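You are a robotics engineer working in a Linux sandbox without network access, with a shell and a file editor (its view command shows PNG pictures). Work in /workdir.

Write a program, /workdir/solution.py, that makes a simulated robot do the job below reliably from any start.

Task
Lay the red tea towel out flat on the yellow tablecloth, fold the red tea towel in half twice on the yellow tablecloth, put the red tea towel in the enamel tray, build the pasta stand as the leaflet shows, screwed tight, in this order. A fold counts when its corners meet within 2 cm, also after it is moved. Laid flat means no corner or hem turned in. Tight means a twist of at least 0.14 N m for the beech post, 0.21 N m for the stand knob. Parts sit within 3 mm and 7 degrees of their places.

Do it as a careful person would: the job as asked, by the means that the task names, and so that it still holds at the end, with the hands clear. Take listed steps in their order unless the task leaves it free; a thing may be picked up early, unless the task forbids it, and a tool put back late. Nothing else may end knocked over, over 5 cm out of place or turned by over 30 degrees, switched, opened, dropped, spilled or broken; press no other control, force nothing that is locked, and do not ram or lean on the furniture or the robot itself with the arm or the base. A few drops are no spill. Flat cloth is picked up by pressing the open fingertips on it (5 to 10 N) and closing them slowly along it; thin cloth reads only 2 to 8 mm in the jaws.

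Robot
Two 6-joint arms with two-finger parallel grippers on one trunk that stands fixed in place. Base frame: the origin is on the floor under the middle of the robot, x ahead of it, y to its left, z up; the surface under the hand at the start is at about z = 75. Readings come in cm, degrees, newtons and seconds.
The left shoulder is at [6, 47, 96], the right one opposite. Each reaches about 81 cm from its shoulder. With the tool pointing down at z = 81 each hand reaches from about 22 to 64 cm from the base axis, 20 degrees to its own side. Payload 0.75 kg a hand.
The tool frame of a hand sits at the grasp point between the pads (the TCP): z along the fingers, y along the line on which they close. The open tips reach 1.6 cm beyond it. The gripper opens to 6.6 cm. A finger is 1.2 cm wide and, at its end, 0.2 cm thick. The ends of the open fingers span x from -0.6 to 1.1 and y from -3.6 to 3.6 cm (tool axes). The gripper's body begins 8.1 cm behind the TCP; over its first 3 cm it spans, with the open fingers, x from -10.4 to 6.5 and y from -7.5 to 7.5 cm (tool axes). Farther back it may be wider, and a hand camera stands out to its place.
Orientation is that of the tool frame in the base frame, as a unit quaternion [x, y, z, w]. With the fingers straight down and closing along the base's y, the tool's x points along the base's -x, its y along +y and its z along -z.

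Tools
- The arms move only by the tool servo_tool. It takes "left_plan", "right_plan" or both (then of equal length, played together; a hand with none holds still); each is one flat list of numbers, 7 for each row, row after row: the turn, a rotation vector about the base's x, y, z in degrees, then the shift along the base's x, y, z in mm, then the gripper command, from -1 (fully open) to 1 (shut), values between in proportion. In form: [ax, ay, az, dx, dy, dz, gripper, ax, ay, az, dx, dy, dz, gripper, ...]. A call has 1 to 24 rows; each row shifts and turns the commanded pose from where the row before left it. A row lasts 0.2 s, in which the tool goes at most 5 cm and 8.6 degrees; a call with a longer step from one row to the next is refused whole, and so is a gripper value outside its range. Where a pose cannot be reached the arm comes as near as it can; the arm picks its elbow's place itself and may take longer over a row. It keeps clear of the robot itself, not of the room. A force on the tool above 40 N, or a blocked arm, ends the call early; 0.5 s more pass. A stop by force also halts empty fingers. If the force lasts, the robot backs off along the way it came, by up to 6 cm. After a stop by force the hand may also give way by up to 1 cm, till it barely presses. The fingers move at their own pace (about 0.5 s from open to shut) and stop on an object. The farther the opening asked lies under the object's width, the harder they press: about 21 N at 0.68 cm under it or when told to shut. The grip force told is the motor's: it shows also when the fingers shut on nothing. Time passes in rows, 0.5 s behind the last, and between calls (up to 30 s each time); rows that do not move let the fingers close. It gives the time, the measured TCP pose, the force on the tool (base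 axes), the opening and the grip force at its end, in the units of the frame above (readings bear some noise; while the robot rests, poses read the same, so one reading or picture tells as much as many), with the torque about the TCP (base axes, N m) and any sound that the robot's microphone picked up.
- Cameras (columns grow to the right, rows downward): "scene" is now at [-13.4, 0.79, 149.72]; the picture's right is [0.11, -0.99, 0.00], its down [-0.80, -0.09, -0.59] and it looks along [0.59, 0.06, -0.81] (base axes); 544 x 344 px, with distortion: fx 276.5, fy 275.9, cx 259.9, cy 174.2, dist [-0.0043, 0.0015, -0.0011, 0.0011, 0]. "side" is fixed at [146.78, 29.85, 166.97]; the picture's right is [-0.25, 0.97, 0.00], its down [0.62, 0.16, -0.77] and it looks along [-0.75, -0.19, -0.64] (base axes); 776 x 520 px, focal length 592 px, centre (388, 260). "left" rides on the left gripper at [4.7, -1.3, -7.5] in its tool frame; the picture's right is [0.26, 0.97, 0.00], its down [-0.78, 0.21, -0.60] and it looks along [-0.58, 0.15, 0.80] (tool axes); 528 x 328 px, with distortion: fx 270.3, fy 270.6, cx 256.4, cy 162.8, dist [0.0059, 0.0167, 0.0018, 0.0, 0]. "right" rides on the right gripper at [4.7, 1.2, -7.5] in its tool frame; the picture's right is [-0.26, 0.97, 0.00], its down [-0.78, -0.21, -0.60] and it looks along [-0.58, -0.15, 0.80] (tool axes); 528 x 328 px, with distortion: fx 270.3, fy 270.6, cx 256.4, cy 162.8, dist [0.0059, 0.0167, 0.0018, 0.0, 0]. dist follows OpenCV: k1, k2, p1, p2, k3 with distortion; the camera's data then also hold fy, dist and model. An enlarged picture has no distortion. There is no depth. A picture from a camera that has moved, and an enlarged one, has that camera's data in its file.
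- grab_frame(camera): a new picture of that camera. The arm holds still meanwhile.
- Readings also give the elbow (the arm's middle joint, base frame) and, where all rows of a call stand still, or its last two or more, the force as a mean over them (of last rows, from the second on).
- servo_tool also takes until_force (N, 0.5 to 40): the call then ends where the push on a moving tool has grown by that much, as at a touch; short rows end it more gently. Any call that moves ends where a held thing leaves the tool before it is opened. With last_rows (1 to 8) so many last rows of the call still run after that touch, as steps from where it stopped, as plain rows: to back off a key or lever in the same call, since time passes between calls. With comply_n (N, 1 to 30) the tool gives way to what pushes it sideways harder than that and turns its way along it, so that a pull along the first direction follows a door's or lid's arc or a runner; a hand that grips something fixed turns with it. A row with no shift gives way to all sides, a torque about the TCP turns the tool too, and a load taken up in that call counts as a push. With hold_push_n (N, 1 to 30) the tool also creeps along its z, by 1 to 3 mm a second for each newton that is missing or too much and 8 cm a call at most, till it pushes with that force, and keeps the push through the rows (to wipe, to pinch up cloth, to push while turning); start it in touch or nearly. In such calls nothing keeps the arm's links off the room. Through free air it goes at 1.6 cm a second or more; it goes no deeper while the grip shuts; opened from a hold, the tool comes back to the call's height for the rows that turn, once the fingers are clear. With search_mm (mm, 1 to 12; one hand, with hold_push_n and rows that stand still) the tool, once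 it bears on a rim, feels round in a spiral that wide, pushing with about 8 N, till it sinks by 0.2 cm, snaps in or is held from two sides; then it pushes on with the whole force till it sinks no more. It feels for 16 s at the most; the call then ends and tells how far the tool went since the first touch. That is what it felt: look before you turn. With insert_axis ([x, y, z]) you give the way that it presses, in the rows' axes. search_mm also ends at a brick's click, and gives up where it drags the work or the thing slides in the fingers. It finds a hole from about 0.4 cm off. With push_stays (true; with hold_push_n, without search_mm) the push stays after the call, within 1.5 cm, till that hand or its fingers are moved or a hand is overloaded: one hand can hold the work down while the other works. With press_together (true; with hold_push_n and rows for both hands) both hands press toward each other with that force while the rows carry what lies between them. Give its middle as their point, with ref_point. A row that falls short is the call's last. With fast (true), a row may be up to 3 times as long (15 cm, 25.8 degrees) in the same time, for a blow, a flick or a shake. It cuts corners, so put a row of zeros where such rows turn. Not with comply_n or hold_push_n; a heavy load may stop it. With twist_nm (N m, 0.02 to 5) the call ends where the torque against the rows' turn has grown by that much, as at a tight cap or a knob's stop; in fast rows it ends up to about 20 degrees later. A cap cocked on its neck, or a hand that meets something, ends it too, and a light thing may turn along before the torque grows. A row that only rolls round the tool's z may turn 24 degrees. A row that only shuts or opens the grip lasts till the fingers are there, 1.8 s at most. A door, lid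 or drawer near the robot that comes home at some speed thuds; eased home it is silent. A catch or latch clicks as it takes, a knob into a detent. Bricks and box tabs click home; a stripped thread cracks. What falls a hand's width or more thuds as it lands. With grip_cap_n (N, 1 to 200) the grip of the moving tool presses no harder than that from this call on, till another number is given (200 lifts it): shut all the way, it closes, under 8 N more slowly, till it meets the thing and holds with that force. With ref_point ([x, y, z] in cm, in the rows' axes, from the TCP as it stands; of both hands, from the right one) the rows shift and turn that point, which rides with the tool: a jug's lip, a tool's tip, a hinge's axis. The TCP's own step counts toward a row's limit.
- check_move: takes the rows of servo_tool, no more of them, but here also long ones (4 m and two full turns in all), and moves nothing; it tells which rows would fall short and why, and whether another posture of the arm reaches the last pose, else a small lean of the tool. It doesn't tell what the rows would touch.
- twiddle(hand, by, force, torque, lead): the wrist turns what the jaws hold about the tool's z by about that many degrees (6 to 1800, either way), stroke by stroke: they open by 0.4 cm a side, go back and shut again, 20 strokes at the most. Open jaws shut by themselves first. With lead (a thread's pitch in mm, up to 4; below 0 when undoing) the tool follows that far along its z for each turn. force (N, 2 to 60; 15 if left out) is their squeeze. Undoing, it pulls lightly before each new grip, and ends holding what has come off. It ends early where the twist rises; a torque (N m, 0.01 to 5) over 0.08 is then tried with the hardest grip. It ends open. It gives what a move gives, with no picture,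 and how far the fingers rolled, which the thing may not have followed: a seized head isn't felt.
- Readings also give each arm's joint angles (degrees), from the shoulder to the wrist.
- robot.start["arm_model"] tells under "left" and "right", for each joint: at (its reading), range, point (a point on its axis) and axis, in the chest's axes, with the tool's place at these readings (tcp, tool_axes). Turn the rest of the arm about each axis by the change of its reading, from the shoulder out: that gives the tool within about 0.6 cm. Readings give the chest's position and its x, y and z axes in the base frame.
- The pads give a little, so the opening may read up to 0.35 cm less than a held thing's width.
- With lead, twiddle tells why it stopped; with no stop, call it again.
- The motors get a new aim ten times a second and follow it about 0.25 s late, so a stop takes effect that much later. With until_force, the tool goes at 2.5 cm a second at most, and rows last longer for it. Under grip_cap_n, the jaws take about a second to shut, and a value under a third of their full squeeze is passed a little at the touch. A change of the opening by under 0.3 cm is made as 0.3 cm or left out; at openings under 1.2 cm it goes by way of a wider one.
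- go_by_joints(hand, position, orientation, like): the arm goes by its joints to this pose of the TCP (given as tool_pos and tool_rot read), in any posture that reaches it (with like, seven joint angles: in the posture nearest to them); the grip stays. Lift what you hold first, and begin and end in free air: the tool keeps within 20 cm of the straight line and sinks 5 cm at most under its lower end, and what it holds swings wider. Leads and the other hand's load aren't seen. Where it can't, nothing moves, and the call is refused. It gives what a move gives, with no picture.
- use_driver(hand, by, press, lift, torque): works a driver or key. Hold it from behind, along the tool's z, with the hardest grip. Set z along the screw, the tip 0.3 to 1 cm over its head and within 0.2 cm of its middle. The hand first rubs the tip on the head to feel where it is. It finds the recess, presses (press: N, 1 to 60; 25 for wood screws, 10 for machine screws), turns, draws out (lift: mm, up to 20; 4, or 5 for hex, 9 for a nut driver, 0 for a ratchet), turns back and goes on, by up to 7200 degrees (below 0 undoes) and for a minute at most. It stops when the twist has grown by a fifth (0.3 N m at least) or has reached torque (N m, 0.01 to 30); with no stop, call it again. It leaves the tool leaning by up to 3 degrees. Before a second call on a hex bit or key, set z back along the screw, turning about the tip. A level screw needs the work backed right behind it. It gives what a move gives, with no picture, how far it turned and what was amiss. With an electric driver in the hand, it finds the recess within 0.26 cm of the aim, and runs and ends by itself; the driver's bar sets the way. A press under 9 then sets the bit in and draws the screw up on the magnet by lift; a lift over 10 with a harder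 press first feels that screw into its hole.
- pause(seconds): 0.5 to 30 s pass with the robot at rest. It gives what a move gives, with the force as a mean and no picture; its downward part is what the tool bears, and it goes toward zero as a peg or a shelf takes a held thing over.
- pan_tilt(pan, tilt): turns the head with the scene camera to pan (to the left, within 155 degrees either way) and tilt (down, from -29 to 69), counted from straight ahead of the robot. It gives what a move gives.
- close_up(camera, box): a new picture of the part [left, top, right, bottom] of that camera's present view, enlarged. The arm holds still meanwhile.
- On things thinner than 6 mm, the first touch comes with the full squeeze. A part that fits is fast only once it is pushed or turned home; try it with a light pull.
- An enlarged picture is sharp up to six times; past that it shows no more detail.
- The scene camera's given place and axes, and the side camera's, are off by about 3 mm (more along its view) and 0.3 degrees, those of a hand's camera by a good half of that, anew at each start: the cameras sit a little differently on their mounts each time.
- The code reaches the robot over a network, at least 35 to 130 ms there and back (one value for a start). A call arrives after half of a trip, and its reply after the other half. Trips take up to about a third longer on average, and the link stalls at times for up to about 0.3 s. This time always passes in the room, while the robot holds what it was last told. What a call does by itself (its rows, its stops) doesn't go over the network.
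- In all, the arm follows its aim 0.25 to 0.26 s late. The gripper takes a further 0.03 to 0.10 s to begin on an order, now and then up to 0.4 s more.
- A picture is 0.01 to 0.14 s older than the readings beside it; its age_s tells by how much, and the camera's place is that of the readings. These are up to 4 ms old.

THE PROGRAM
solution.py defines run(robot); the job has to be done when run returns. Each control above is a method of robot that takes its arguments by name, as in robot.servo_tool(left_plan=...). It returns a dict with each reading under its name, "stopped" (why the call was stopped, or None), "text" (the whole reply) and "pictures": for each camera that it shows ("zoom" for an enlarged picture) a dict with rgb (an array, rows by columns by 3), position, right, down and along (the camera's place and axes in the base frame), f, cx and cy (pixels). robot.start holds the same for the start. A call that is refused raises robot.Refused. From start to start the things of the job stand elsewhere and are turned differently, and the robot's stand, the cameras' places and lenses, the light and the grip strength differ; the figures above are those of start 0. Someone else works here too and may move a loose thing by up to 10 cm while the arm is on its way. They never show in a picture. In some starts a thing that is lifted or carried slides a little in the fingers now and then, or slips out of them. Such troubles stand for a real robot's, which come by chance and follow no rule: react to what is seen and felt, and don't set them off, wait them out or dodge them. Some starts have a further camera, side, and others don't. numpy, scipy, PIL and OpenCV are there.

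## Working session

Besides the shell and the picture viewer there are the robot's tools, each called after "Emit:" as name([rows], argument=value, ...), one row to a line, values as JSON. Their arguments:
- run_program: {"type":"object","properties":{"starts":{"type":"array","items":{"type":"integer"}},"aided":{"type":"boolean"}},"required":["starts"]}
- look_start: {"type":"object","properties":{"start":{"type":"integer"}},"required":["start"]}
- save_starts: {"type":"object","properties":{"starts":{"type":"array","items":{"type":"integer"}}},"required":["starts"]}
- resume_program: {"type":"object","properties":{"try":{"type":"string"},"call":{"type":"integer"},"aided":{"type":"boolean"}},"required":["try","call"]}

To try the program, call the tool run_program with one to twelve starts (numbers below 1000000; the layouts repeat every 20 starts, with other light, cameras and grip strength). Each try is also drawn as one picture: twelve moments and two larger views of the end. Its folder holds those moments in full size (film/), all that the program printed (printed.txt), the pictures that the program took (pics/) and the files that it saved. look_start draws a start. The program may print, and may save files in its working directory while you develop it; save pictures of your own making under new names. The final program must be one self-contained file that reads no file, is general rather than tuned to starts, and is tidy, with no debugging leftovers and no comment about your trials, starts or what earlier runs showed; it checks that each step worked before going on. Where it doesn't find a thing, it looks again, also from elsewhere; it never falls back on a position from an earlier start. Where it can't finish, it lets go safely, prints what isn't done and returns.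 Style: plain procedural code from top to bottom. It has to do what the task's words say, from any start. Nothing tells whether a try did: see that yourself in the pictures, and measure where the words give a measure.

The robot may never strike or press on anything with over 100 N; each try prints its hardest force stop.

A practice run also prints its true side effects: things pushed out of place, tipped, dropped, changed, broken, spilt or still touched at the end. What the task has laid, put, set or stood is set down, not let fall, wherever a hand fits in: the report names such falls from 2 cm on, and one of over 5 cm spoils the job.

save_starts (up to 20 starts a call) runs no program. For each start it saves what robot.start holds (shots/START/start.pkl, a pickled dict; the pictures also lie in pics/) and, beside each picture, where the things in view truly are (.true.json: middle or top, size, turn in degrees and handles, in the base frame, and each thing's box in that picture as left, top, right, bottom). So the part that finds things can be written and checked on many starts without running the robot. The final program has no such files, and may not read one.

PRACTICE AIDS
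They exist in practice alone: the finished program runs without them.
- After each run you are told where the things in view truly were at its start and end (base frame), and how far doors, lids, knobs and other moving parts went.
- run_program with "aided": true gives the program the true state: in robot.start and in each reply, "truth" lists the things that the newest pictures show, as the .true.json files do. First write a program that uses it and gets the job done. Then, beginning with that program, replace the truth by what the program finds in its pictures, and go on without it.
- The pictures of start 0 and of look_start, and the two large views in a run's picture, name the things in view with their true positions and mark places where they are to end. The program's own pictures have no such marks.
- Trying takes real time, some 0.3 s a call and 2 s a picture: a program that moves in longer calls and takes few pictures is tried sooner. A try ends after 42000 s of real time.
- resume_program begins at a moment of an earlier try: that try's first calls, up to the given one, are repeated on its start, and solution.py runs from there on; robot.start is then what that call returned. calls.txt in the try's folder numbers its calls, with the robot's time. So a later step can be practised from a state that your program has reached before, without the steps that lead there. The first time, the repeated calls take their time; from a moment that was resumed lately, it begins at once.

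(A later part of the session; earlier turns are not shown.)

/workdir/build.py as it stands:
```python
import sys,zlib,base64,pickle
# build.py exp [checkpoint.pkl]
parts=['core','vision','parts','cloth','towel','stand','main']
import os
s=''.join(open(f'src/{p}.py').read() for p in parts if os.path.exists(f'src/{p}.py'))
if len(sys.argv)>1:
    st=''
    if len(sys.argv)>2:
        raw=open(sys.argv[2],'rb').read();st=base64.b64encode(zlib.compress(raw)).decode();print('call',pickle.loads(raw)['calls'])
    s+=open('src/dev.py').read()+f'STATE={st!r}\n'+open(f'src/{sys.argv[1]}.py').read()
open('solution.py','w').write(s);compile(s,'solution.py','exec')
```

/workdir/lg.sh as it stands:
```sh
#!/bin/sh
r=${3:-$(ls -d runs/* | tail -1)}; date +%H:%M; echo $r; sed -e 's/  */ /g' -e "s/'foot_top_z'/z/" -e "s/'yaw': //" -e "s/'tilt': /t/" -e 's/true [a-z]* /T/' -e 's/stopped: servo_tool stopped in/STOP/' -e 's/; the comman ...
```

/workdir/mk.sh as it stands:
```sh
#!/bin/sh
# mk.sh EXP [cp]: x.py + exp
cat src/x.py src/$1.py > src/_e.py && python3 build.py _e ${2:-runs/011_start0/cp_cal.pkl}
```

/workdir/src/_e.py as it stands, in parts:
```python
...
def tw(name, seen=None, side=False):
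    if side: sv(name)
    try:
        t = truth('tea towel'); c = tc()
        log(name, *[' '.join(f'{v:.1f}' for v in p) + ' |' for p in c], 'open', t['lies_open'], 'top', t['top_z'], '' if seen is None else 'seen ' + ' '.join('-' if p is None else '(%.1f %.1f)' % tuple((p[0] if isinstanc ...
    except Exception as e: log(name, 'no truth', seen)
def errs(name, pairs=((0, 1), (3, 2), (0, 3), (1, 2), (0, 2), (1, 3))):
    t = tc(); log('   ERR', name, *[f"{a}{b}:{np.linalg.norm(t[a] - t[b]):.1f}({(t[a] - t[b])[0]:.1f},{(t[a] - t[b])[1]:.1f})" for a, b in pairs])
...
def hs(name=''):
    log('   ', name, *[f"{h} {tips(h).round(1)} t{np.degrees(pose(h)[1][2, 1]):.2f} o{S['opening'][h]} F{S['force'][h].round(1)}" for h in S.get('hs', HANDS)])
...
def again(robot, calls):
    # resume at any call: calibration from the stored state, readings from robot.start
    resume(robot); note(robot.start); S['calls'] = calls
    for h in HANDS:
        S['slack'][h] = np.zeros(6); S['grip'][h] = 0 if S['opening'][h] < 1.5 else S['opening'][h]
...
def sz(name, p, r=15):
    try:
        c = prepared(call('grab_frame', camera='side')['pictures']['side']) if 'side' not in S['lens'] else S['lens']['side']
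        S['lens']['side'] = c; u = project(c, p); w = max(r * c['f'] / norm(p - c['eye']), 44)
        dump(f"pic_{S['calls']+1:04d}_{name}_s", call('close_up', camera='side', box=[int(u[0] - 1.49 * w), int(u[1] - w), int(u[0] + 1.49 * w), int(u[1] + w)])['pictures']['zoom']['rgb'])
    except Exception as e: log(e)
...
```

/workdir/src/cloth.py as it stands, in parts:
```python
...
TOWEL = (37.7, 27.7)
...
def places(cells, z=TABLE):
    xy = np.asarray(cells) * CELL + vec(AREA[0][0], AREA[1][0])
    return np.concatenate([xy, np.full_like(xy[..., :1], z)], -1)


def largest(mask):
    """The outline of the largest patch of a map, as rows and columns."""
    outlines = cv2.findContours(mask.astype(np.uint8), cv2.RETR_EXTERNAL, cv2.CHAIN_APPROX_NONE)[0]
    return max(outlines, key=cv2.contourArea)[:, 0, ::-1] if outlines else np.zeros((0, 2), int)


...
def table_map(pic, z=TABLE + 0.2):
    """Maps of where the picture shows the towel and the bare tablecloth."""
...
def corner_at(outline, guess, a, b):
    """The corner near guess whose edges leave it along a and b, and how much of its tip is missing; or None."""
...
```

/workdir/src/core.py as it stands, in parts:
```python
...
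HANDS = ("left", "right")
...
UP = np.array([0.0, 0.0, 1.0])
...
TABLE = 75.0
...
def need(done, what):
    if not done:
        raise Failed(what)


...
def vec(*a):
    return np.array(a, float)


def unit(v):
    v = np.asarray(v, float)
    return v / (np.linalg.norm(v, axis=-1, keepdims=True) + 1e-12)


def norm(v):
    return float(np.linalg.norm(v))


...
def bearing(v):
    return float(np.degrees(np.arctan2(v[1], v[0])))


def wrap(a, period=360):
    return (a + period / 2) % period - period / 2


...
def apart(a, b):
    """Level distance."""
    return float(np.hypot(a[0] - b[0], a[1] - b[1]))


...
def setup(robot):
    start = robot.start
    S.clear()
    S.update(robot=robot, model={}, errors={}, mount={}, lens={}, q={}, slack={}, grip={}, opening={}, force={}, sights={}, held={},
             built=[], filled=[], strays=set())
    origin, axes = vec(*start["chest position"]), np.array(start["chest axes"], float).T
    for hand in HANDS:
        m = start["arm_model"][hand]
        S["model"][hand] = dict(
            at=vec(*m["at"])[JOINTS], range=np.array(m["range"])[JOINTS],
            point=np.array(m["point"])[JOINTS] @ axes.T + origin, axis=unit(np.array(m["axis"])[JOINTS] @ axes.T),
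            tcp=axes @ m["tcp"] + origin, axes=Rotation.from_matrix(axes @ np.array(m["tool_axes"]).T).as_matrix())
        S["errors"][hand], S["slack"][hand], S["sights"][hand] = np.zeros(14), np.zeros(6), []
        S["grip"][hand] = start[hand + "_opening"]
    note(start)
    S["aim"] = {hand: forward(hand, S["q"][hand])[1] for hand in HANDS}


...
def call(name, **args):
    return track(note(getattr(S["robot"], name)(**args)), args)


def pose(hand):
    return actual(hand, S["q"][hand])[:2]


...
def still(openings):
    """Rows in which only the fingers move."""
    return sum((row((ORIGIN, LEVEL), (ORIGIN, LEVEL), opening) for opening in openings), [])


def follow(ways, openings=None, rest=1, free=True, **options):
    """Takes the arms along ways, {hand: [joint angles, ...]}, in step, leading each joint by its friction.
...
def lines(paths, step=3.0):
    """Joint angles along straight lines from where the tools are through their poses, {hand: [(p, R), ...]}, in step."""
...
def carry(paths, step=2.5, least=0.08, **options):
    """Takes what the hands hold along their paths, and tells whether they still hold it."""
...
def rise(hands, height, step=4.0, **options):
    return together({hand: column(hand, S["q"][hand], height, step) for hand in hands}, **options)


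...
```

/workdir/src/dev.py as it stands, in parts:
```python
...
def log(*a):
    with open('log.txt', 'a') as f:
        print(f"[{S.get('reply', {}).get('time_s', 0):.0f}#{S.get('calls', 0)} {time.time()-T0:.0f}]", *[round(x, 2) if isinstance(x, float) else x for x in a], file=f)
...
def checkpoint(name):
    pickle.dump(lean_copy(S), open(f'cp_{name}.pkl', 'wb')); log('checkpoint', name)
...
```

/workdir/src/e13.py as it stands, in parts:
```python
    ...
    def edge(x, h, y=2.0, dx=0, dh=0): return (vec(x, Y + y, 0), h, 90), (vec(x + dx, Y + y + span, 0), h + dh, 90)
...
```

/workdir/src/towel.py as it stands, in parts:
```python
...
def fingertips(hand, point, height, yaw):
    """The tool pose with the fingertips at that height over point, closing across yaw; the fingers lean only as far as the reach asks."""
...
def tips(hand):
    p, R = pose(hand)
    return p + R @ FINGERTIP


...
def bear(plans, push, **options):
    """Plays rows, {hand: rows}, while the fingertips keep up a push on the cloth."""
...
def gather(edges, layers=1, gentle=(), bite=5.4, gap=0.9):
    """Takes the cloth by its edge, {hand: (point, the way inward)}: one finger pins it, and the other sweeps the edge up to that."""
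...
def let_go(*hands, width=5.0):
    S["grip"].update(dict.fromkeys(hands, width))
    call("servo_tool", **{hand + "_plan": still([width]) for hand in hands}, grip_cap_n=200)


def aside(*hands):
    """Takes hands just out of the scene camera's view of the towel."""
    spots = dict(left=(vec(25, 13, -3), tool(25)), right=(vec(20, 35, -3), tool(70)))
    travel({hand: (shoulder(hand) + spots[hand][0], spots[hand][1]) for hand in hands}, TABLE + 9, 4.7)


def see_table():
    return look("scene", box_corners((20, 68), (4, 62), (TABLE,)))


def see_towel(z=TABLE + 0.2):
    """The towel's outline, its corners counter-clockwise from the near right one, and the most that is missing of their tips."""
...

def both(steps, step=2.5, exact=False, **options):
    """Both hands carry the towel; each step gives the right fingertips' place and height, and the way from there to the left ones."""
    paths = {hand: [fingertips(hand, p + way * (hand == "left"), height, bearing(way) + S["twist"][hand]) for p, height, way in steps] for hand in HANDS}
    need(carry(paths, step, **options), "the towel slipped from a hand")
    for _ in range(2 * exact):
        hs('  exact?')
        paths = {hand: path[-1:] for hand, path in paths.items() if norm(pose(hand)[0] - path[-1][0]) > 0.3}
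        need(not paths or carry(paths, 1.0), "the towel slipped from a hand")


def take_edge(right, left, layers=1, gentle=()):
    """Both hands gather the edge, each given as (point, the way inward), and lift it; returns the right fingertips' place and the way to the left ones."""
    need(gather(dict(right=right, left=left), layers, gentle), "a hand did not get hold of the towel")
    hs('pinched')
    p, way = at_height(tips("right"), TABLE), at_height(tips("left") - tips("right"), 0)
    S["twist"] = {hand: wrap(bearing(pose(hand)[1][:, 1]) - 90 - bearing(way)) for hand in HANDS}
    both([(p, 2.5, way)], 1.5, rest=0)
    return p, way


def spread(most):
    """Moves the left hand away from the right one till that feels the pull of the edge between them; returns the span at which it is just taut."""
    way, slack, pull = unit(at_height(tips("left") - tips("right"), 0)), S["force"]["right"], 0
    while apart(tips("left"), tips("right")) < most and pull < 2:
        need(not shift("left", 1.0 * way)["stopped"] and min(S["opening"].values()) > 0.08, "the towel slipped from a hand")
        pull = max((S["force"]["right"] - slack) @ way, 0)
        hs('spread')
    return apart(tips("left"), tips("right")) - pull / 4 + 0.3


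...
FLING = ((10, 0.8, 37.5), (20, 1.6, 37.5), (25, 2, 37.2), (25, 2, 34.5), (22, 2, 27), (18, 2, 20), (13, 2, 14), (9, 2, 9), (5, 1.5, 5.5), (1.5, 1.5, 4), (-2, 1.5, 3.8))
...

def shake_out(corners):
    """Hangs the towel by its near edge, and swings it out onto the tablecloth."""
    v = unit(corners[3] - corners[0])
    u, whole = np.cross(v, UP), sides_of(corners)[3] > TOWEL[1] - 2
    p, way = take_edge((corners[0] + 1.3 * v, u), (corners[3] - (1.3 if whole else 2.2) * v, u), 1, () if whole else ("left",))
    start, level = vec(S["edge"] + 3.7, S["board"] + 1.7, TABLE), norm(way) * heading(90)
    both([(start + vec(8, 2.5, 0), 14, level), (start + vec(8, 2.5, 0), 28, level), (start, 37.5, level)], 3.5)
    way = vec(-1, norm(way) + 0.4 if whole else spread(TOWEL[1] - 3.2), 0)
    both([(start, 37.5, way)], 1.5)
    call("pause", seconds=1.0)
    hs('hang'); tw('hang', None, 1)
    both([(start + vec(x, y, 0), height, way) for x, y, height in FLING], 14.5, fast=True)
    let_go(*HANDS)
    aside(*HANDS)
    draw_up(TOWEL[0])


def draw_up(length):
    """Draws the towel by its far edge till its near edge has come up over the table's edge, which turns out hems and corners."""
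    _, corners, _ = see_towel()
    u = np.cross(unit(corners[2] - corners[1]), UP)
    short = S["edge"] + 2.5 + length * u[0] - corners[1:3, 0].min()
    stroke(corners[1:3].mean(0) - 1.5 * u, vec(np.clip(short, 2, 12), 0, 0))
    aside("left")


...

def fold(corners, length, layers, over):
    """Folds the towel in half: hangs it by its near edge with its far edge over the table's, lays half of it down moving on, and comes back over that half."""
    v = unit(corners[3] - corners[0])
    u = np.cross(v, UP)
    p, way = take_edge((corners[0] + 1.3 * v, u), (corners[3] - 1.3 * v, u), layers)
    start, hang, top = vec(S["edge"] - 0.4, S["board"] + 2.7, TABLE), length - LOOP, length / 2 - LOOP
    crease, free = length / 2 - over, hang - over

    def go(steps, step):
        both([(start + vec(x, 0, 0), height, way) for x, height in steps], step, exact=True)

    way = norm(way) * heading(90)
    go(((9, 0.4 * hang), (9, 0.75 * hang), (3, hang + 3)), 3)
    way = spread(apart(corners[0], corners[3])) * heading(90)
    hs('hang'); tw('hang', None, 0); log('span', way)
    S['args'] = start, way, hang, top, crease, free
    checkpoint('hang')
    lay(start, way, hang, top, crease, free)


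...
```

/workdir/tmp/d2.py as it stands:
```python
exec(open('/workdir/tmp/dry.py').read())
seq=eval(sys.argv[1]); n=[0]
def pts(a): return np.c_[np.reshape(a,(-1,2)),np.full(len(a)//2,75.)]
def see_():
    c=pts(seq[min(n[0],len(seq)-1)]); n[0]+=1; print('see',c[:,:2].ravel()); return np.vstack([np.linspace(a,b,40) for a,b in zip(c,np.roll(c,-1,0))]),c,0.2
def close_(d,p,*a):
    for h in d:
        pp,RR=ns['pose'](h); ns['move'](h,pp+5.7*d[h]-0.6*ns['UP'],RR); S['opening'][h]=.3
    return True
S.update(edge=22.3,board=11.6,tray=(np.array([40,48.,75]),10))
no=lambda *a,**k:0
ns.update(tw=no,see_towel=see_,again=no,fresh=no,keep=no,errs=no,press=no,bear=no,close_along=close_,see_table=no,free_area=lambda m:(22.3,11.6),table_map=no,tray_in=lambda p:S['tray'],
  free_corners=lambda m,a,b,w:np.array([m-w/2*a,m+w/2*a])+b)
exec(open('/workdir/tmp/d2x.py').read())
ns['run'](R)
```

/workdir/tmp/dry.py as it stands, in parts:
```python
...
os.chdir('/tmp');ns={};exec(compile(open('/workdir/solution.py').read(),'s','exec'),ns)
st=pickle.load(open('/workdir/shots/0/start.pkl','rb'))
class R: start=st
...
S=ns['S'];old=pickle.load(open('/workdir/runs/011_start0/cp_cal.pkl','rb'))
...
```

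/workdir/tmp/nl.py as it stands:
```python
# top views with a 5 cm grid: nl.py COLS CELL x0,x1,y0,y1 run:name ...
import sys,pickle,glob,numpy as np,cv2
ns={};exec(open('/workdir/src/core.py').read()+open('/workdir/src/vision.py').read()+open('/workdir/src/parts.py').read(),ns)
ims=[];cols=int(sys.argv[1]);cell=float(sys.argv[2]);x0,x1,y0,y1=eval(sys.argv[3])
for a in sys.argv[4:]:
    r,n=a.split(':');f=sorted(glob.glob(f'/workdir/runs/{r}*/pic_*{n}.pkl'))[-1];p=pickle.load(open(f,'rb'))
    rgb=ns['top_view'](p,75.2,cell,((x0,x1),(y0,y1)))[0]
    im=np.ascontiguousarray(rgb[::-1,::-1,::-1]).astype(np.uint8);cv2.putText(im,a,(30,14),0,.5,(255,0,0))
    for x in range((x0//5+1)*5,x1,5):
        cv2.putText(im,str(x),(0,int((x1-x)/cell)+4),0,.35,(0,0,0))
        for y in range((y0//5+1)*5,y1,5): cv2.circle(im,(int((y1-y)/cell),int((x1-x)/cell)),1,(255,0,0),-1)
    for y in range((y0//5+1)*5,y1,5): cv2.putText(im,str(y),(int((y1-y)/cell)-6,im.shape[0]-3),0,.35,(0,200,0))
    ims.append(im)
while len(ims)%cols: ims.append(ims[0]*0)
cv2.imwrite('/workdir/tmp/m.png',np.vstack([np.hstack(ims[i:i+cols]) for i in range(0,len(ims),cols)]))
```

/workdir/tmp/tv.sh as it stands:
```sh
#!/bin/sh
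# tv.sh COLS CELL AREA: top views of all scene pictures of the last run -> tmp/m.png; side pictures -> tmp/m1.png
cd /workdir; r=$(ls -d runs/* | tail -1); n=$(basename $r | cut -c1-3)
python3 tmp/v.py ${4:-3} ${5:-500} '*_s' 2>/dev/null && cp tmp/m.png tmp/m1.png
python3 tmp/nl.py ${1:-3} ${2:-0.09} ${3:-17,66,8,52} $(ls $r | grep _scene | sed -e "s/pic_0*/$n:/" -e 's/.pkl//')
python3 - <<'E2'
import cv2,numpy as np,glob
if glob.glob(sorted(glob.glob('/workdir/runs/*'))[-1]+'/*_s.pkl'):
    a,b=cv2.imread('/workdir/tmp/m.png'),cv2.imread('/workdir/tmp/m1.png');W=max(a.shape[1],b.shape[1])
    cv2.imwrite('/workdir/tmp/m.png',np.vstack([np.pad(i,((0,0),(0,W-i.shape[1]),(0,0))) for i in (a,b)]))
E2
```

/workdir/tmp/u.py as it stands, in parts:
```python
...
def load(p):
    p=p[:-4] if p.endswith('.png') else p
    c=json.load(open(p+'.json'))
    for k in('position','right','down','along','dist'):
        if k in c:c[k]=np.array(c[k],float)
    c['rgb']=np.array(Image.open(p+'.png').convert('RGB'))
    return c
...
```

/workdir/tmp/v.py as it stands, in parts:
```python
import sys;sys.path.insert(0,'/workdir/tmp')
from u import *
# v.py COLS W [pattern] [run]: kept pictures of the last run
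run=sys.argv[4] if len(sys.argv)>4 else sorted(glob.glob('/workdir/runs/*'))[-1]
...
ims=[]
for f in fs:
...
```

```bash
cd /workdir && ./lg.sh ' bear\|exact' 220 | tail -70; tmp/tv.sh 4 0.11 17,52,8,48 3 490
```

```text
14:31
runs/059_start0
79#48 seen 27.2 14.8 75.2 | 65.1 17.2 75.1 | 62.5 44.9 75.1 | 24.9 42.2 75.6 | open 1.0 top 75.6 seen (27.6 15.0) (64.8 17.2) (62.0 44.8) (25.4 42.4)
92#54 pinched left [29.8 41.2 75.1] t0.41 o0.76 F[-6.9 -1.5 8.3] right [32.1 17.4 75.6] t-0.20 o0.43 F[-7.8 -8.1 7.6]
100#58 spread left [24.9 39.4 111.2] t-0.04 o0.25 F[4.2 -3.2 3.2] right [25.1 14.4 111.3] t-11.47 o0.22 F[4.4 13.4 5.6]
101#59 spread left [24.9 40.1 111.2] t0.03 o0.25 F[3.6 -6.6 3.] right [25.1 14.4 111.3] t-11.40 o0.22 F[2.6 15.9 4.6]
101#59 hang left [24.9 40.1 111.2] t0.03 o0.25 F[3.6 -6.6 3.] right [25.1 14.4 111.3] t-11.40 o0.22 F[2.6 15.9 4.6]
101#59 hang 25.0 13.3 110.9 | 23.9 11.8 77.5 | 25.2 38.5 76.8 | 25.0 41.4 112.7 | open 0.07 top 112.7 
101#59 span [0. 25.15 0.]
101#59 checkpoint hang
107#63 dip left [19.8 39.4 101.4] t-0.26 o0.25 F[2.6 -1.9 2.6] right [19.7 14.4 101.6] t-6.21 o0.22 F[-0.4 -1.3 -4.4]
107#64 dip 19.7 13.2 101.6 | 18.5 10.2 68.4 | 20.4 37.1 66.8 | 19.8 40.6 102.9 | open 0.08 top 103.2 
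113#67 half left [35.4 39.7 88.] t-0.05 o0.25 F[5.3 -3. -0.4] right [35.4 14.4 87.9] t-12.95 o0.22 F[-5.6 -9.5 -1.2]
113#69 half 35.3 13.2 87.8 | 20.8 10.4 64.9 | 21.0 37.6 63.7 | 35.4 40.9 89.6 | open 0.45 top 89.6 
118#71 over left [21.3 39.6 78.5] t9.92 o0.25 F[-3.9 0.8 1.4] right [21.4 14.4 78.3] t-3.88 o0.22 F[-3.9 -10.4 1.8]
118#72 over 21.3 13.2 78.5 | 20.8 11.2 63.8 | 21.0 37.9 63.7 | 21.5 40.6 80.2 | open 0.33 top 80.2 
124#77 seen 21.5 12.7 67.9 | 20.9 11.3 63.5 | 21.0 38.0 63.7 | 20.3 39.5 69.1 | open 0.32 top 76.9 seen (21.8 10.8) (32.2 11.0) (32.0 39.0) (21.8 38.8)
134#81 stroked left [42.4 24. 75.1] t0.08 o0.0 F[-7. 3. 6.6] right [26.1 -11.8 93.] t-0.16 o5.0 F[3.7 6.1 -0.9]
139#84 seen 25.0 12.4 75.3 | 21.2 12.4 74.9 | 22.3 37.1 75.1 | 27.1 39.5 75.9 | open 0.56 top 77.1 seen (22.0 12.6) (43.0 10.4) (43.6 38.2) (22.2 37.0)
139#84 ERR fold1 01:3.8(3.8,0.0) 32:5.4(4.8,2.3)
139#84 checkpoint fold1
```

View /workdir/tmp/m.png

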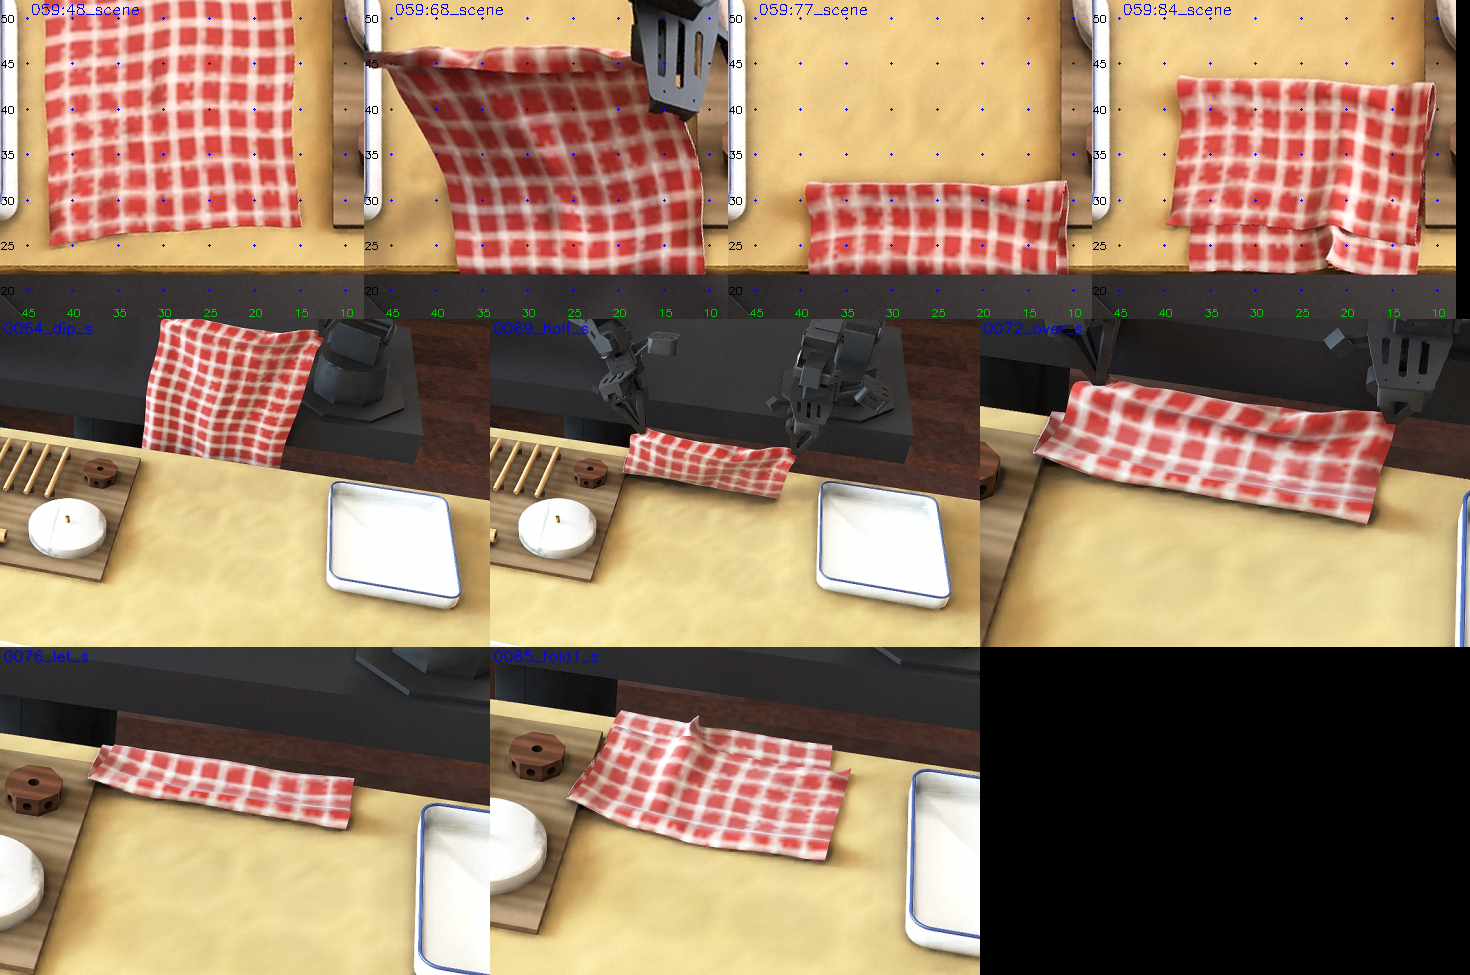

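```bash
cd /workdir
python3 - <<'EOF'
s=open('src/towel.py').read()
old=s[s.index('def both('):s.index('def take_edge')]
new='''def both(steps, step=2.5, exact=False, **options):
    """Both hands carry the towel; each step gives the places of the right and the left fingertips."""
    paths = {hand: [fingertips(hand, pair[k], pair[k][2] - TABLE, bearing(pair[1] - pair[0]) + S["twist"][hand]) for pair in steps]
             for k, hand in enumerate(("right", "left"))}
    need(carry(paths, step, **options), "the towel slipped from a hand")
    for _ in range(2 * exact):
        hs('  exact?')
        paths = {hand: path[-1:] for hand, path in paths.items() if norm(pose(hand)[0] - path[-1][0]) > 0.4}
        need(not paths or carry(paths, 1.0), "the towel slipped from a hand")


def both_tips():
    return np.array([tips("right"), tips("left")])


def raised(pair, x, height):
    """Two places on the table, moved ahead by x and lifted to height; either may differ between the two."""
    return np.c_[pair[:, 0] + x, pair[:, 1], np.zeros(2) + TABLE + height]


'''
s=s.replace(old,new)
old=s[s.index('def take_edge'):s.index('def spread')]
new='''def take_edge(corners, inset=1.3, layers=1, gentle=()):
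    """Both hands gather the near edge at its ends, the left one that far inside, and lift it."""
    v = unit(corners[3] - corners[0])
    u = np.cross(v, UP)
    need(gather(dict(right=(corners[0] + 1.3 * v, u), left=(corners[3] - inset * v, u)), layers, gentle), "a hand did not get hold of the towel")
    hs('pinched')
    S["twist"] = {hand: wrap(bearing(pose(hand)[1][:, 1]) - 90 - bearing(tips("left") - tips("right"))) for hand in HANDS}
    both([raised(both_tips(), -0.5, 1.5), raised(both_tips(), -3, 2.5)], 1.2)


def level_pair(x, y, span):
    return np.array([(x, y, TABLE), (x, y + span, TABLE)])


'''
s=s.replace(old,new)
old=s[s.index('def shake_out'):s.index('def draw_up')]
new='''def shake_out(corners):
    """Hangs the towel by its near edge and swings it out onto the tablecloth, so that this edge falls over the table's."""
    take_edge(corners, 2.2, gentle=("left",))
    pair = level_pair(S["edge"] + 3.7, S["board"] + 2.2, apart(*both_tips()))
    both([raised(pair, 8, 14), raised(pair, 8, 28), raised(pair, 0, 37.5)], 3.5)
    pair[1] = pair[0] + vec(-1, spread(TOWEL[1] - 3.2), 0)
    both([raised(pair, 0, 37.5)], 1.5)
    call("pause", seconds=1.0)
    hs('hang'); tw('hang', None, 0)
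    both([raised(pair + vec(0, y, 0), x, height) for x, y, height in FLING], 14.5, fast=True)
    let_go(*HANDS)
    aside(*HANDS)
    draw_up(TOWEL[0])


'''
s=s.replace(old,new)
old=s[s.index('def fold(corners'):]
new='''def free_corners(guesses, inward):
    """The right and left corner of the edge that lies on the table while the hands hold the other one."""
    outline = places(largest(table_map(see_table())["towel"]))
    across = unit(guesses[1] - guesses[0])
    found = [corner_at(outline, guess, side * across, inward * np.cross(across, UP)) for guess, side in zip(guesses, (1, -1))]
    tw('free', found)
    need(all(found), "the towel's free corners are not to be seen")
    return np.array([corner for corner, _ in found])


def hang_up(corners, length, layers):
    """Hangs the towel by its near edge; returns the places under the hands, and how much cloth hangs from each."""
    take_edge(corners, layers=layers)
    far = free_corners(corners[1:3] - vec(2, 0, 0), -1)
    hang = (far - both_tips()) @ np.cross(unit(far[1] - far[0]), UP) + 0.4
    hs('taken'); log('hang', hang)
    pair = level_pair(S["edge"] + 3, S["board"] + 4, apart(*both_tips()))
    both([raised(pair, 5, 0.4 * hang), raised(pair, 5, 0.75 * hang), raised(pair, 0, hang + 3)], 3, True)
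    pair[1] = pair[0] + vec(0, spread(apart(corners[0], corners[3])), 0)
    hs('hang'); tw('hang', None, 0)
    return pair, hang


def lay_half(pair, hang, half, width):
    """Lays the lower half down while moving ahead, and returns its corners."""
    top = hang - half
    both([raised(pair, x, height) for x, height in ((-1, hang + 2), (3, hang - 0.5), (7, hang - 3), (half + 3, top + 2), (half + 3, top - 1.2))], 2, True)
    hs('half')
    return free_corners(pair.mean(0) + np.outer((-1, 1), vec(2 / width, 1, 0)) * width / 2 * vec(0, 1, 0) + vec(2, 0, 0), 1)


def lay_over(below, span, top, half):
    """Comes back over the lower half, presses on both, and slides them till their ends can fall over the table's edge."""
    across = unit(below[1] - below[0])
    ahead = np.cross(across, UP)
    crease = below.mean(0) + np.outer((-1, 1), across) * span / 2 + half * ahead
    way = [(back * top, height * top) for back, height in ((0.2, 0.78), (0.5, 0.56), (0.72, 0.38))] + [(top - 1.3, 3.2), (top - 0.2, 1.2)]
    both([raised(crease - np.outer(back, ahead), 0, height) for back, height in way], 1.5, True)
    hs('over'); sz('over', crease.mean(0) - 8 * ahead, 14); tw('over')
    bear({hand: still([0] * 5) for hand in HANDS}, 3, push_stays=True)
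    follow(lines({hand: [(pose(hand)[0] + vec(S["edge"] - 0.8 - tips(hand)[0], 0, 0), pose(hand)[1])] for hand in HANDS}, 0.9), rest=0, hold_push_n=3, insert_axis=[0, 0, -1])
    hs('slid'); sz('slid', crease.mean(0) - 14 * ahead, 14); tw('slid')
    both([raised(both_tips(), -0.3, 2.5)], 1.2)
    let_go(*HANDS)
    rise(HANDS, TABLE + 10, rest=0)
    aside(*HANDS)


def fold(corners, length, layers):
    """Folds the towel in half, with the crease at its far side."""
    pair, hang = hang_up(corners, length, layers)
    below = lay_half(pair, hang, length / 2, apart(corners[0], corners[3]))
    S['args'] = below, apart(*pair), hang - length / 2, length / 2
    checkpoint('half')
    lay_over(below, apart(*pair), hang - length / 2, length / 2)
'''
new=new.replace("pair.mean(0) + np.outer((-1, 1), vec(2 / width, 1, 0)) * width / 2 * vec(0, 1, 0) + vec(2, 0, 0)","pair.mean(0) + np.array([(2, -width / 2, 0), (2, width / 2, 0)])")
s=s.replace(old,new)
open('src/towel.py','w').write(s)
EOF
cat > src/e24.py <<'EOF'

def run(robot):
    again(robot, 47)
    fold(see_towel()[1], TOWEL[0], 1); sz('let', vec(30, 28, 75), 18)
    draw_up(TOWEL[0] / 2)
    see_towel(); errs('fold1', ((0, 1), (3, 2))); checkpoint('fold1'); sz('fold1', vec(36, 28, 75), 18)
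EOF
./mk.sh e24 runs/055_start0/cp_flat.pkl; cat > tmp/d2x.py <<'EOF'
ns['spread']=lambda m:m-2.6
ns['free_corners']=lambda g,i:g
EOF
python3 tmp/d2.py "[(27.6,15,64.8,17.2,62,44.8,25.4,42.4),(22,13,35,13,35,41,22,41)]" 2>&1 | tail -22 | cut -c1-200
```

```text
call 47
see [27.6 15.  64.8 17.2 62.  44.8 25.4 42.4]
travel right 13 maxstep 9.0 lo [ 54.  29.  52.   0.  44. -45.] hi [64. 57. 55. 25. 96. 54.] [29.8 16.1 79.7]
travel left 13 maxstep 9.0 lo [14. -6. 89.  0. 33. 29.] hi [ 29.   1. 148.   3.  91. 106.] [27.7 41.3 79.7]
both right 8 maxstep 7.0 lo [ 61.  62.  43.   1.  42. -48.] hi [ 69.  66.  47.  27.  50. -26.] [29.6 16.3 77.5]
both left 8 maxstep 2.0 lo [ 12.   3. 143.   3.  23. 103.] hi [ 13.  12. 149.   3.  27. 105.] [27.6 41.5 77.5]
both right 14 maxstep 3.0 lo [ 69.  31.  43.   1.  50. -26.] hi [ 73.  62.  47.   1.  58. -18.] [ 25.3  15.6 111.5]
both left 14 maxstep 8.0 lo [ 13. -29. 105.   3.  27. 101.] hi [ 16.   3. 149.   3. 104. 105.] [ 25.3  40.9 111. ]
both right 21 maxstep 3.0 lo [ 56.  31.  44.   1.  28. -34.] hi [ 74.  57.  50.   1.  58. -17.] [47.1 15.6 88.5]
both left 21 maxstep 3.0 lo [  8. -31.  97.   3.  62.  96.] hi [ 18.  17. 108.   3. 104. 106.] [47.2 40.5 87.9]
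both right 16 maxstep 3.0 lo [ 56.  57.  43.   1.  28. -34.] hi [ 67.  64.  45.   1.  49. -22.] [31.7 15.6 76.2]
both left 16 maxstep 4.0 lo [  8.   9. 100.   3.  28.  96.] hi [ 13.  17. 139.   3.  62.  99.] [32.2 40.5 76.2]
fold left 13 maxstep 2.0 lo [ 13.  -0. 139.   3.  19.  99.] hi [ 22.  12. 160.   4.  28. 107.] [21.5 40.5 76.2]
fold right 13 maxstep 2.0 lo [ 67.  55.  43.  -6.  41. -22.] hi [77. 64. 60.  1. 49. -8.] [21.5 15.6 76.2]
travel left 14 maxstep 9.0 lo [-28. -11. 126.   2.  55.  -6.] hi [ 22.  -9. 148.   3.  62. 110.] [30.7 59.9 91.4]
travel right 14 maxstep 7.0 lo [ 60.  13.  42.   1.  65. -15.] hi [ 76.  56.  99.   1.  69. -11.] [ 25.9 -12.3  91.4]
see [22. 13. 35. 13. 35. 41. 22. 41.]
travel left 12 maxstep 6.0 lo [-28.  -9. 121.   2.  42.  -6.] hi [ 36.  15. 126.   3.  62.  -3.] [33.5 27.  79.7]
stroke left 11 maxstep 2.0 lo [ 29.  21. 106.   3.  35. -10.] hi [ 36.  30. 123.   3.  43.  -3.] [42.2 27.  75.7]
travel left 12 maxstep 6.0 lo [-28.  -9. 104.   2.  47. -10.] hi [ 29.  27. 126.   3.  62.  -6.] [30.7 59.9 91.4]
see [22. 13. 35. 13. 35. 41. 22. 41.]
```

```bash
cd /workdir && python3 - <<'EOF'
import pickle
st=pickle.load(open('/workdir/shots/0/start.pkl','rb'));print(st['arm_model']['left']['range'])
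s=open('src/towel.py').read()
old=s[s.index('    follow(lines({hand: [(pose(hand)[0] + vec(S["edge"] - 0.8'):s.index("    hs('slid')")]
new='''    goals = {hand: fingertips(hand, vec(S["edge"] - 0.8, tips(hand)[1]), 1.1, 90 + S["twist"][hand]) for hand in HANDS}
    follow(lines({hand: [(p + (tips(hand)[2] - TABLE - 1.1) * UP, R)] for hand, (p, R) in goals.items()}, 0.9), rest=0, hold_push_n=3, insert_axis=[0, 0, -1])
'''
s=s.replace(old,new)
open('src/towel.py','w').write(s)
EOF
./mk.sh e24 runs/055_start0/cp_flat.pkl;python3 tmp/d2.py "[(27.6,15,64.8,17.2,62,44.8,25.4,42.4),(22,13,35,13,35,41,22,41)]" 2>&1 | grep '^fold\|rror\|ailed' | cut -c1-200
```

```text
[[-175.0, 175.0], [-104.0, 70.0], [0.0, 0.0], [2.0, 178.0], [-175.0, 175.0], [-105.0, 126.0], [-175.0, 175.0]]
call 47
fold left 13 maxstep 1.0 lo [ 13.   6. 139.   2.  28.  99.] hi [ 22.  12. 151.   3.  33. 109.] [21.5 40.5 76.2]
fold right 13 maxstep 1.0 lo [ 67.  61.  43.   1.  49. -22.] hi [ 76.  64.  46.   1.  56. -15.] [21.5 15.6 76.2]
```

Emit:
resume_program(try="055_start0", call=47, aided=true)

```text
start 0: the program ran to its end; ended at 144 s after 38 calls; force stops 0; side effects: towel tray was pushed out of place; picture: runs/060_start0/film.png
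truly, at the start (base frame, cm): red tea towel middle [46.5, 27.4, 76.0], its own corners [[29.7, 34.5, 75.1], [28.4, 21.3, 75.1], [63.8, 21.8, 75.1], [61.5, 36.3, 75.1]], 51% lying open; yellow tablecloth top [58.6, 16.1, 75.0], turned -90.0 degrees; towel tray top [39.6, 48.6, 75.4], turned -75.0 degrees; marble foot middle [50.1, 3.1, 77.6], turned -90.0 degrees; walnut hub middle [34.6, 5.1, 77.0], turned -90.0 degrees; brass washer middle [49.1, -12.9, 76.9], turned -90.0 degrees; drying rod middle [36.1, -2.4, 77.1], turned -90.0 degrees; drying rod middle [36.1, -6.2, 77.1], turned -90.0 degrees; drying rod middle [36.1, -10.0, 77.1], turned -90.0 degrees; drying rod middle [36.1, -13.8, 77.1], turned -90.0 degrees; drying rod middle [36.1, -17.6, 77.1], turned -90.0 degrees; drying rod middle [36.1, -21.4, 77.1], turned -90.0 degrees; drying rod middle [36.1, -25.2, 77.1], turned -90.0 degrees; drying rod middle [36.1, -29.0, 77.1], turned -90.0 degrees; beech post middle [55.6, -17.8, 77.7], turned 0.0 degrees; stand knob middle [49.1, -20.9, 77.4], turned -90.0 degrees
truly, at the end (base frame, cm): red tea towel middle [35.1, 24.8, 75.4], its own corners [[25.7, 38.3, 75.8], [27.0, 12.2, 75.3], [25.8, 11.9, 75.1], [27.8, 39.2, 75.1]], 50% lying open; yellow tablecloth top [58.6, 16.1, 75.0], turned -90.0 degrees; towel tray top [39.7, 55.2, 75.4], turned -90.0 degrees; marble foot middle [50.1, 3.1, 77.6], turned -90.0 degrees; walnut hub middle [34.6, 5.1, 77.0], turned -90.0 degrees; brass washer middle [49.1, -12.9, 76.9], turned -90.0 degrees; drying rod middle [36.1, -2.4, 77.1], turned -90.0 degrees; drying rod middle [36.1, -6.2, 77.1], turned -90.0 degrees; drying rod middle [36.1, -10.0, 77.1], turned -90.0 degrees; drying rod middle [36.1,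 -13.8, 77.1], turned -90.0 degrees; drying rod middle [36.1, -17.6, 77.1], turned -90.0 degrees; drying rod middle [36.1, -21.4, 77.1], turned -90.0 degrees; drying rod middle [36.1, -25.2, 77.1], turned -90.0 degrees; drying rod middle [36.1, -29.0, 77.1], turned -90.0 degrees; beech post middle [55.6, -17.8, 77.7], turned 0.0 degrees; stand knob middle [49.1, -20.9, 77.4], turned -90.0 degrees
```

```bash
cd /workdir && ./lg.sh 'exact' 220 | tail -70; tmp/tv.sh 5 0.13 17,66,8,46 4 370
```

```text
14:40
runs/060_start0
79#48 seen 27.2 14.8 75.2 | 65.1 17.2 75.1 | 62.5 44.9 75.1 | 24.9 42.2 75.6 | open 1.0 top 75.6 seen (27.6 15.0) (64.8 17.2) (62.0 44.8) (25.4 42.4)
87#51 bear left [27.6 41. 75.] t-0.92 o6.19 F[0.2 0.3 7.2] right [30.1 16.6 75.5] t-1.01 o6.3 F[-4.5 -9.1 5.2]
88#52 bear left [27.5 41. 75.] t-0.57 o6.34 F[-1. -0.8 12.3] right [30.1 16.8 75.5] t-1.08 o6.3 F[-5.2 -10.6 7.4]
89#53 bear left [27.5 41. 75.] t-0.56 o6.34 F[1.6 1.1 11.1] right [30.2 17. 75.6] t-0.67 o6.3 F[-4.8 -10.6 8.7]
92#54 bear left [29.7 41.3 75.1] t0.37 o0.79 F[-5.8 -1.2 10.] right [32.2 17.6 75.6] t-0.14 o1.15 F[-8.3 -11.1 8.7]
92#54 pinched left [29.7 41.3 75.1] t0.37 o0.79 F[-5.8 -1.2 10.] right [32.2 17.6 75.6] t-0.14 o1.15 F[-8.3 -11.1 8.7]
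94#56 free 29.5 15.7 75.3 | 62.9 16.6 75.1 | 61.2 44.2 75.1 | 27.5 42.0 79.4 | open 0.94 top 79.4 seen (62.6 16.3) (61.0 44.4)
94#56 taken left [27.6 41.2 77.8] t-1.25 o0.25 F[3.9 -0.7 -4.4] right [29.9 16.7 75.7] t-12.20 o1.19 F[5.4 12.8 -4.]
94#56 hang [33.05 33.88]
102#60 spread left [25.7 41. 111.8] t0.05 o0.25 F[3.3 -3.1 3.9] right [25.4 15.6 111.] t-12.20 o1.19 F[3.5 14.6 4.2]
103#61 spread left [25.7 41.5 111.9] t0.05 o0.25 F[3.6 -8.9 3.2] right [25.1 15.8 111.1] t-12.06 o1.19 F[3.5 19. 4.]
103#61 hang left [25.7 41.5 111.9] t0.05 o0.25 F[3.6 -8.9 3.2] right [25.1 15.8 111.1] t-12.06 o1.19 F[3.5 19. 4.]
103#61 hang 24.8 15.1 110.3 | 26.7 15.3 78.4 | 26.8 40.4 77.9 | 26.0 42.5 113.4 | open 0.07 top 113.4 
110#63 half left [47.4 40.5 88.8] t0.02 o0.25 F[0.3 0.1 -4.3] right [47.5 15.5 87.8] t-25.11 o1.19 F[-7.7 -11.4 1.4]
110#64 free 47.2 14.8 86.8 | 27.1 11.9 75.2 | 26.5 39.6 75.1 | 47.5 41.2 90.2 | open 0.61 top 90.2 seen (27.3 11.6) (26.8 39.9)
110#64 checkpoint half
115#66 over left [30.9 38.1 76.2] t-0.21 o0.25 F[-2.4 0.3 3.] right [32.1 13.4 76.] t-9.23 o1.19 F[-6. -12.8 1.3]
115#67 over 31.7 12.3 75.6 | 26.9 11.9 75.2 | 26.7 39.8 75.1 | 30.9 38.9 77.8 | open 0.54 top 77.8 
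117#68 bear left [30.9 38.1 75.8] t-0.21 o0.25 F[-2.6 -0. 2.7] right [32.2 13.6 75.6] t-9.36 o1.19 F[-5. -10.8 4.]
120#69 slid left [22.7 37.8 75.2] t5.30 o0.25 F[3.6 -1.4 -1.6] right [25.3 13.8 75.6] t-4.54 o1.19 F[8.1 -9.1 13.9]
120#70 slid 23.9 12.9 75.4 | 21.2 12.1 75.3 | 21.5 39.8 75.0 | 22.8 38.5 76.9 | open 0.49 top 77.2 
129#76 seen 20.9 12.4 74.1 | 20.1 12.2 72.8 | 21.3 40.0 74.6 | 18.6 38.2 73.2 | open 0.47 top 77.0 seen (21.8 12.2) (36.6 11.8) (38.2 39.0) (22.0 39.6)
135#79 bear left [35.9 25.3 75.1] t-0.01 o0.0 F[-3.9 3.4 4.2] right [25.6 -11.1 95.4] t-1.31 o4.97 F[3.5 6.2 0.]
139#81 stroked left [43.8 24.8 75.2] t-0.13 o0.0 F[2.9 -5. 3.5] right [25.6 -11.1 95.4] t-1.31 o4.97 F[2.5 6.1 -0.6]
143#84 seen 27.4 12.4 75.3 | 26.2 12.2 75.1 | 28.2 39.5 75.1 | 26.1 38.5 75.8 | open 0.5 top 77.9 seen (26.2 12.4) (44.0 11.8) (46.0 38.8) (26.4 38.6)
143#84 ERR fold1 01:1.3(1.2,0.3) 32:2.4(-2.1,-0.9)
143#84 checkpoint fold1
```

View /workdir/tmp/m.png

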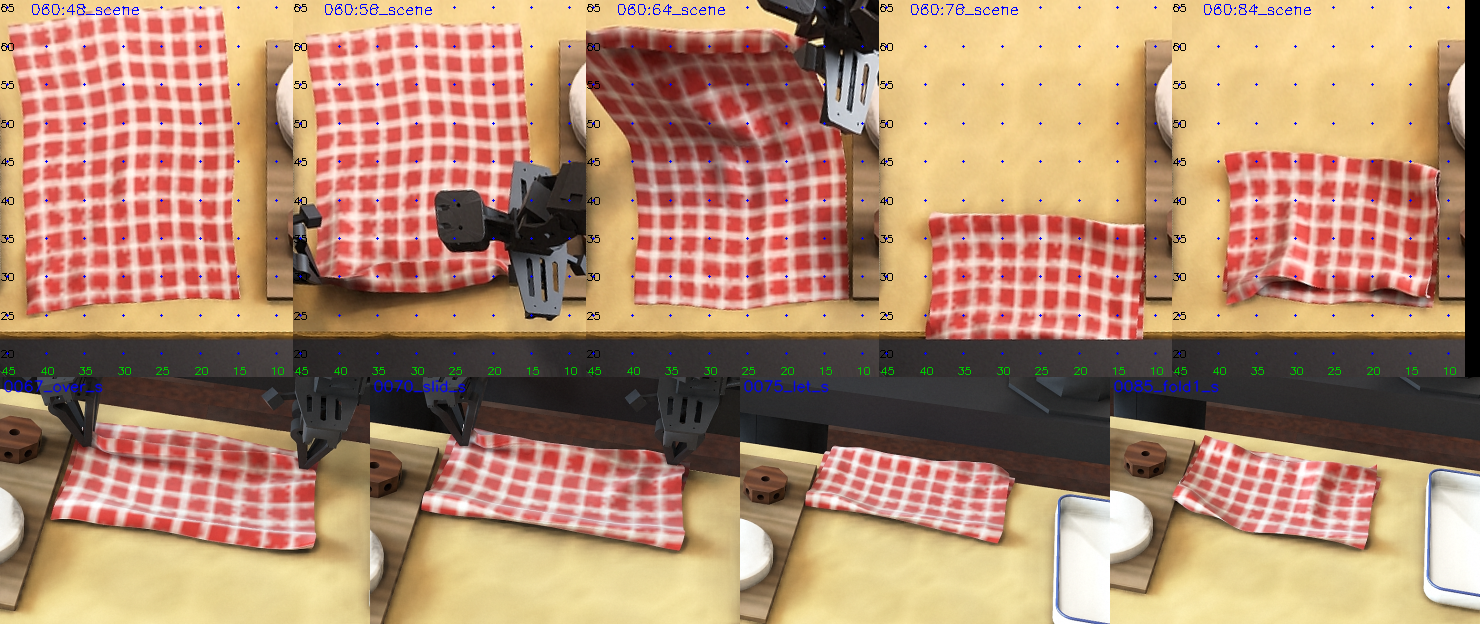

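```bash
cd /workdir && cp src/towel.py tmp/towel_T2.py
python3 - <<'EOF'
s=open('src/towel.py').read()
old=s[s.index('def hang_up'):]
new='''def hang_up(corners, length, layers):
    """Hangs the towel by its near edge; returns the places on the table's edge for the two hands, and how much cloth hangs from each."""
    take_edge(corners, layers=layers)
    far = free_corners(corners[1:3] - vec(2, 0, 0), -1)
    hang = (far - both_tips()) @ np.cross(unit(far[1] - far[0]), UP) + 0.4
    hs('taken'); log('hang', hang)
    pair = level_pair(S["edge"] - 0.4, S["board"] + 3.6, apart(*both_tips()) + 0.6)
    both([raised(pair, 8, 0.4 * hang), raised(pair, 8, 0.75 * hang), raised(pair, 3, hang + 3)], 3, True)
    pair[1] = pair[0] + vec(0, spread(apart(corners[0], corners[3])), 0)
    hs('hang'); tw('hang', None, 0)
    return pair, hang


def lay_half(pair, hang, half, over):
    """Lets the towel's end down beside the table, draws it up till only so much hangs over, and lays the rest of the lower half down."""
    top, run, pull = hang - half, half - over + 3.5, 1.6 * over
    both([raised(pair, -2.2, hang + 2.5), raised(pair, -2.2, hang - over - 1)], 1.5, True)
    hs('dip'); tw('dip')
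    both([raised(pair, x, np.sqrt((hang - over - spare) ** 2 - (2 * pull * np.sinh(x / 2 / pull)) ** 2)) for x, spare in ((0.3 * run, 1), (0.6 * run, 0.7), (0.85 * run, 0.3), (run, 0))], 1.5, True)
    hs('taut'); tw('taut')
    both([raised(pair, run - 0.5, top + 2), raised(pair, half - over + 1, top - 1.2)], 1.5, True)
    hs('half'); see_table(); tw('half')


def lay_over(pair, top, crease):
    """Comes back over the lower half and lets the edge fall over the table's."""
    way = [(back * top, height * top) for back, height in ((0.2, 0.78), (0.5, 0.56), (0.72, 0.38))] + [(top - 1.1, 3.2)]
    both([raised(pair, crease - back, height) for back, height in way], 1.5, True)
    hs('over'); see_table(); sz('over', pair.mean(0) + vec(6, 0, 0), 14); tw('over')
    let_go(*HANDS)
    rise(HANDS, TABLE + 10, rest=0)
    aside(*HANDS)


def fold(corners, length, layers, over=6.0):
    """Folds the towel in half, with the crease at its far side."""
    pair, hang = hang_up(corners, length, layers)
    S['args'] = pair, hang, length
    checkpoint('hang')
    lay_half(pair, hang, length / 2, over)
    checkpoint('half')
    lay_over(pair, hang - length / 2, length / 2 - over)
'''
s=s.replace(old,new)
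s=s.replace("- pull / 4 + 0.3","- pull / 8 + 0.1").replace("raised(both_tips(), -3, 2.5)], 1.2)","raised(both_tips(), -3, 2.5)], 1.2, True)")
open('src/towel.py','w').write(s)
EOF
./mk.sh e24 runs/055_start0/cp_flat.pkl;python3 tmp/d2.py "[(27.6,15,64.8,17.2,62,44.8,25.4,42.4),(22,13,35,13,35,41,22,41)]" 2>&1 | grep '^both\|rror\|ailed' | cut -c1-200
```

```text
call 47
both right 8 maxstep 7.0 lo [ 61.  62.  43.   1.  42. -48.] hi [ 69.  66.  47.  27.  50. -26.] [29.6 16.3 77.5]
both left 8 maxstep 2.0 lo [ 12.   3. 143.   3.  23. 103.] hi [ 13.  12. 149.   3.  27. 105.] [27.6 41.5 77.5]
both right 14 maxstep 4.0 lo [ 69.  31.  43.   1.  50. -26.] hi [ 73.  62.  47.   1.  61. -18.] [ 24.9  15.2 111.5]
both left 14 maxstep 8.0 lo [ 13. -30. 105.   3.  27. 100.] hi [ 16.   3. 149.   3. 104. 105.] [ 24.9  41.1 111. ]
both right 12 maxstep 1.0 lo [ 73.  29.  43.   1.  61. -18.] hi [ 77.  36.  49.   1.  65. -14.] [ 19.7  15.2 101.5]
both left 12 maxstep 3.0 lo [ 16. -41. 105.   3.  89. 104.] hi [ 25. -30. 131.   3. 106. 113.] [ 19.7  40.1 101. ]
both right 17 maxstep 2.0 lo [ 62.  36.  45.   1.  47. -28.] hi [ 77.  46.  48.   1.  65. -14.] [38.2 15.2 95.5]
both left 17 maxstep 3.0 lo [ 11. -41. 113.   3.  70.  99.] hi [ 25.  -3. 131.   3.  89. 113.] [38.2 40.1 94.7]
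both right 7 maxstep 1.0 lo [ 62.  46.  45.   1.  47. -28.] hi [ 64.  51.  46.   1.  50. -27.] [35.7 15.2 88.5]
both left 7 maxstep 2.0 lo [ 11.  -3. 113.   3.  55.  99.] hi [ 12.  -2. 126.   3.  70. 100.] [35.8 40.1 87.9]
both right 14 maxstep 2.0 lo [ 64.  51.  43.   1.  50. -27.] hi [ 76.  60.  47.   1.  62. -14.] [21.2 15.2 78.2]
both left 14 maxstep 3.0 lo [ 12.  -8. 126.   3.  37. 100.] hi [ 23.   1. 151.   3.  55. 109.] [21.7 40.1 78.2]
```

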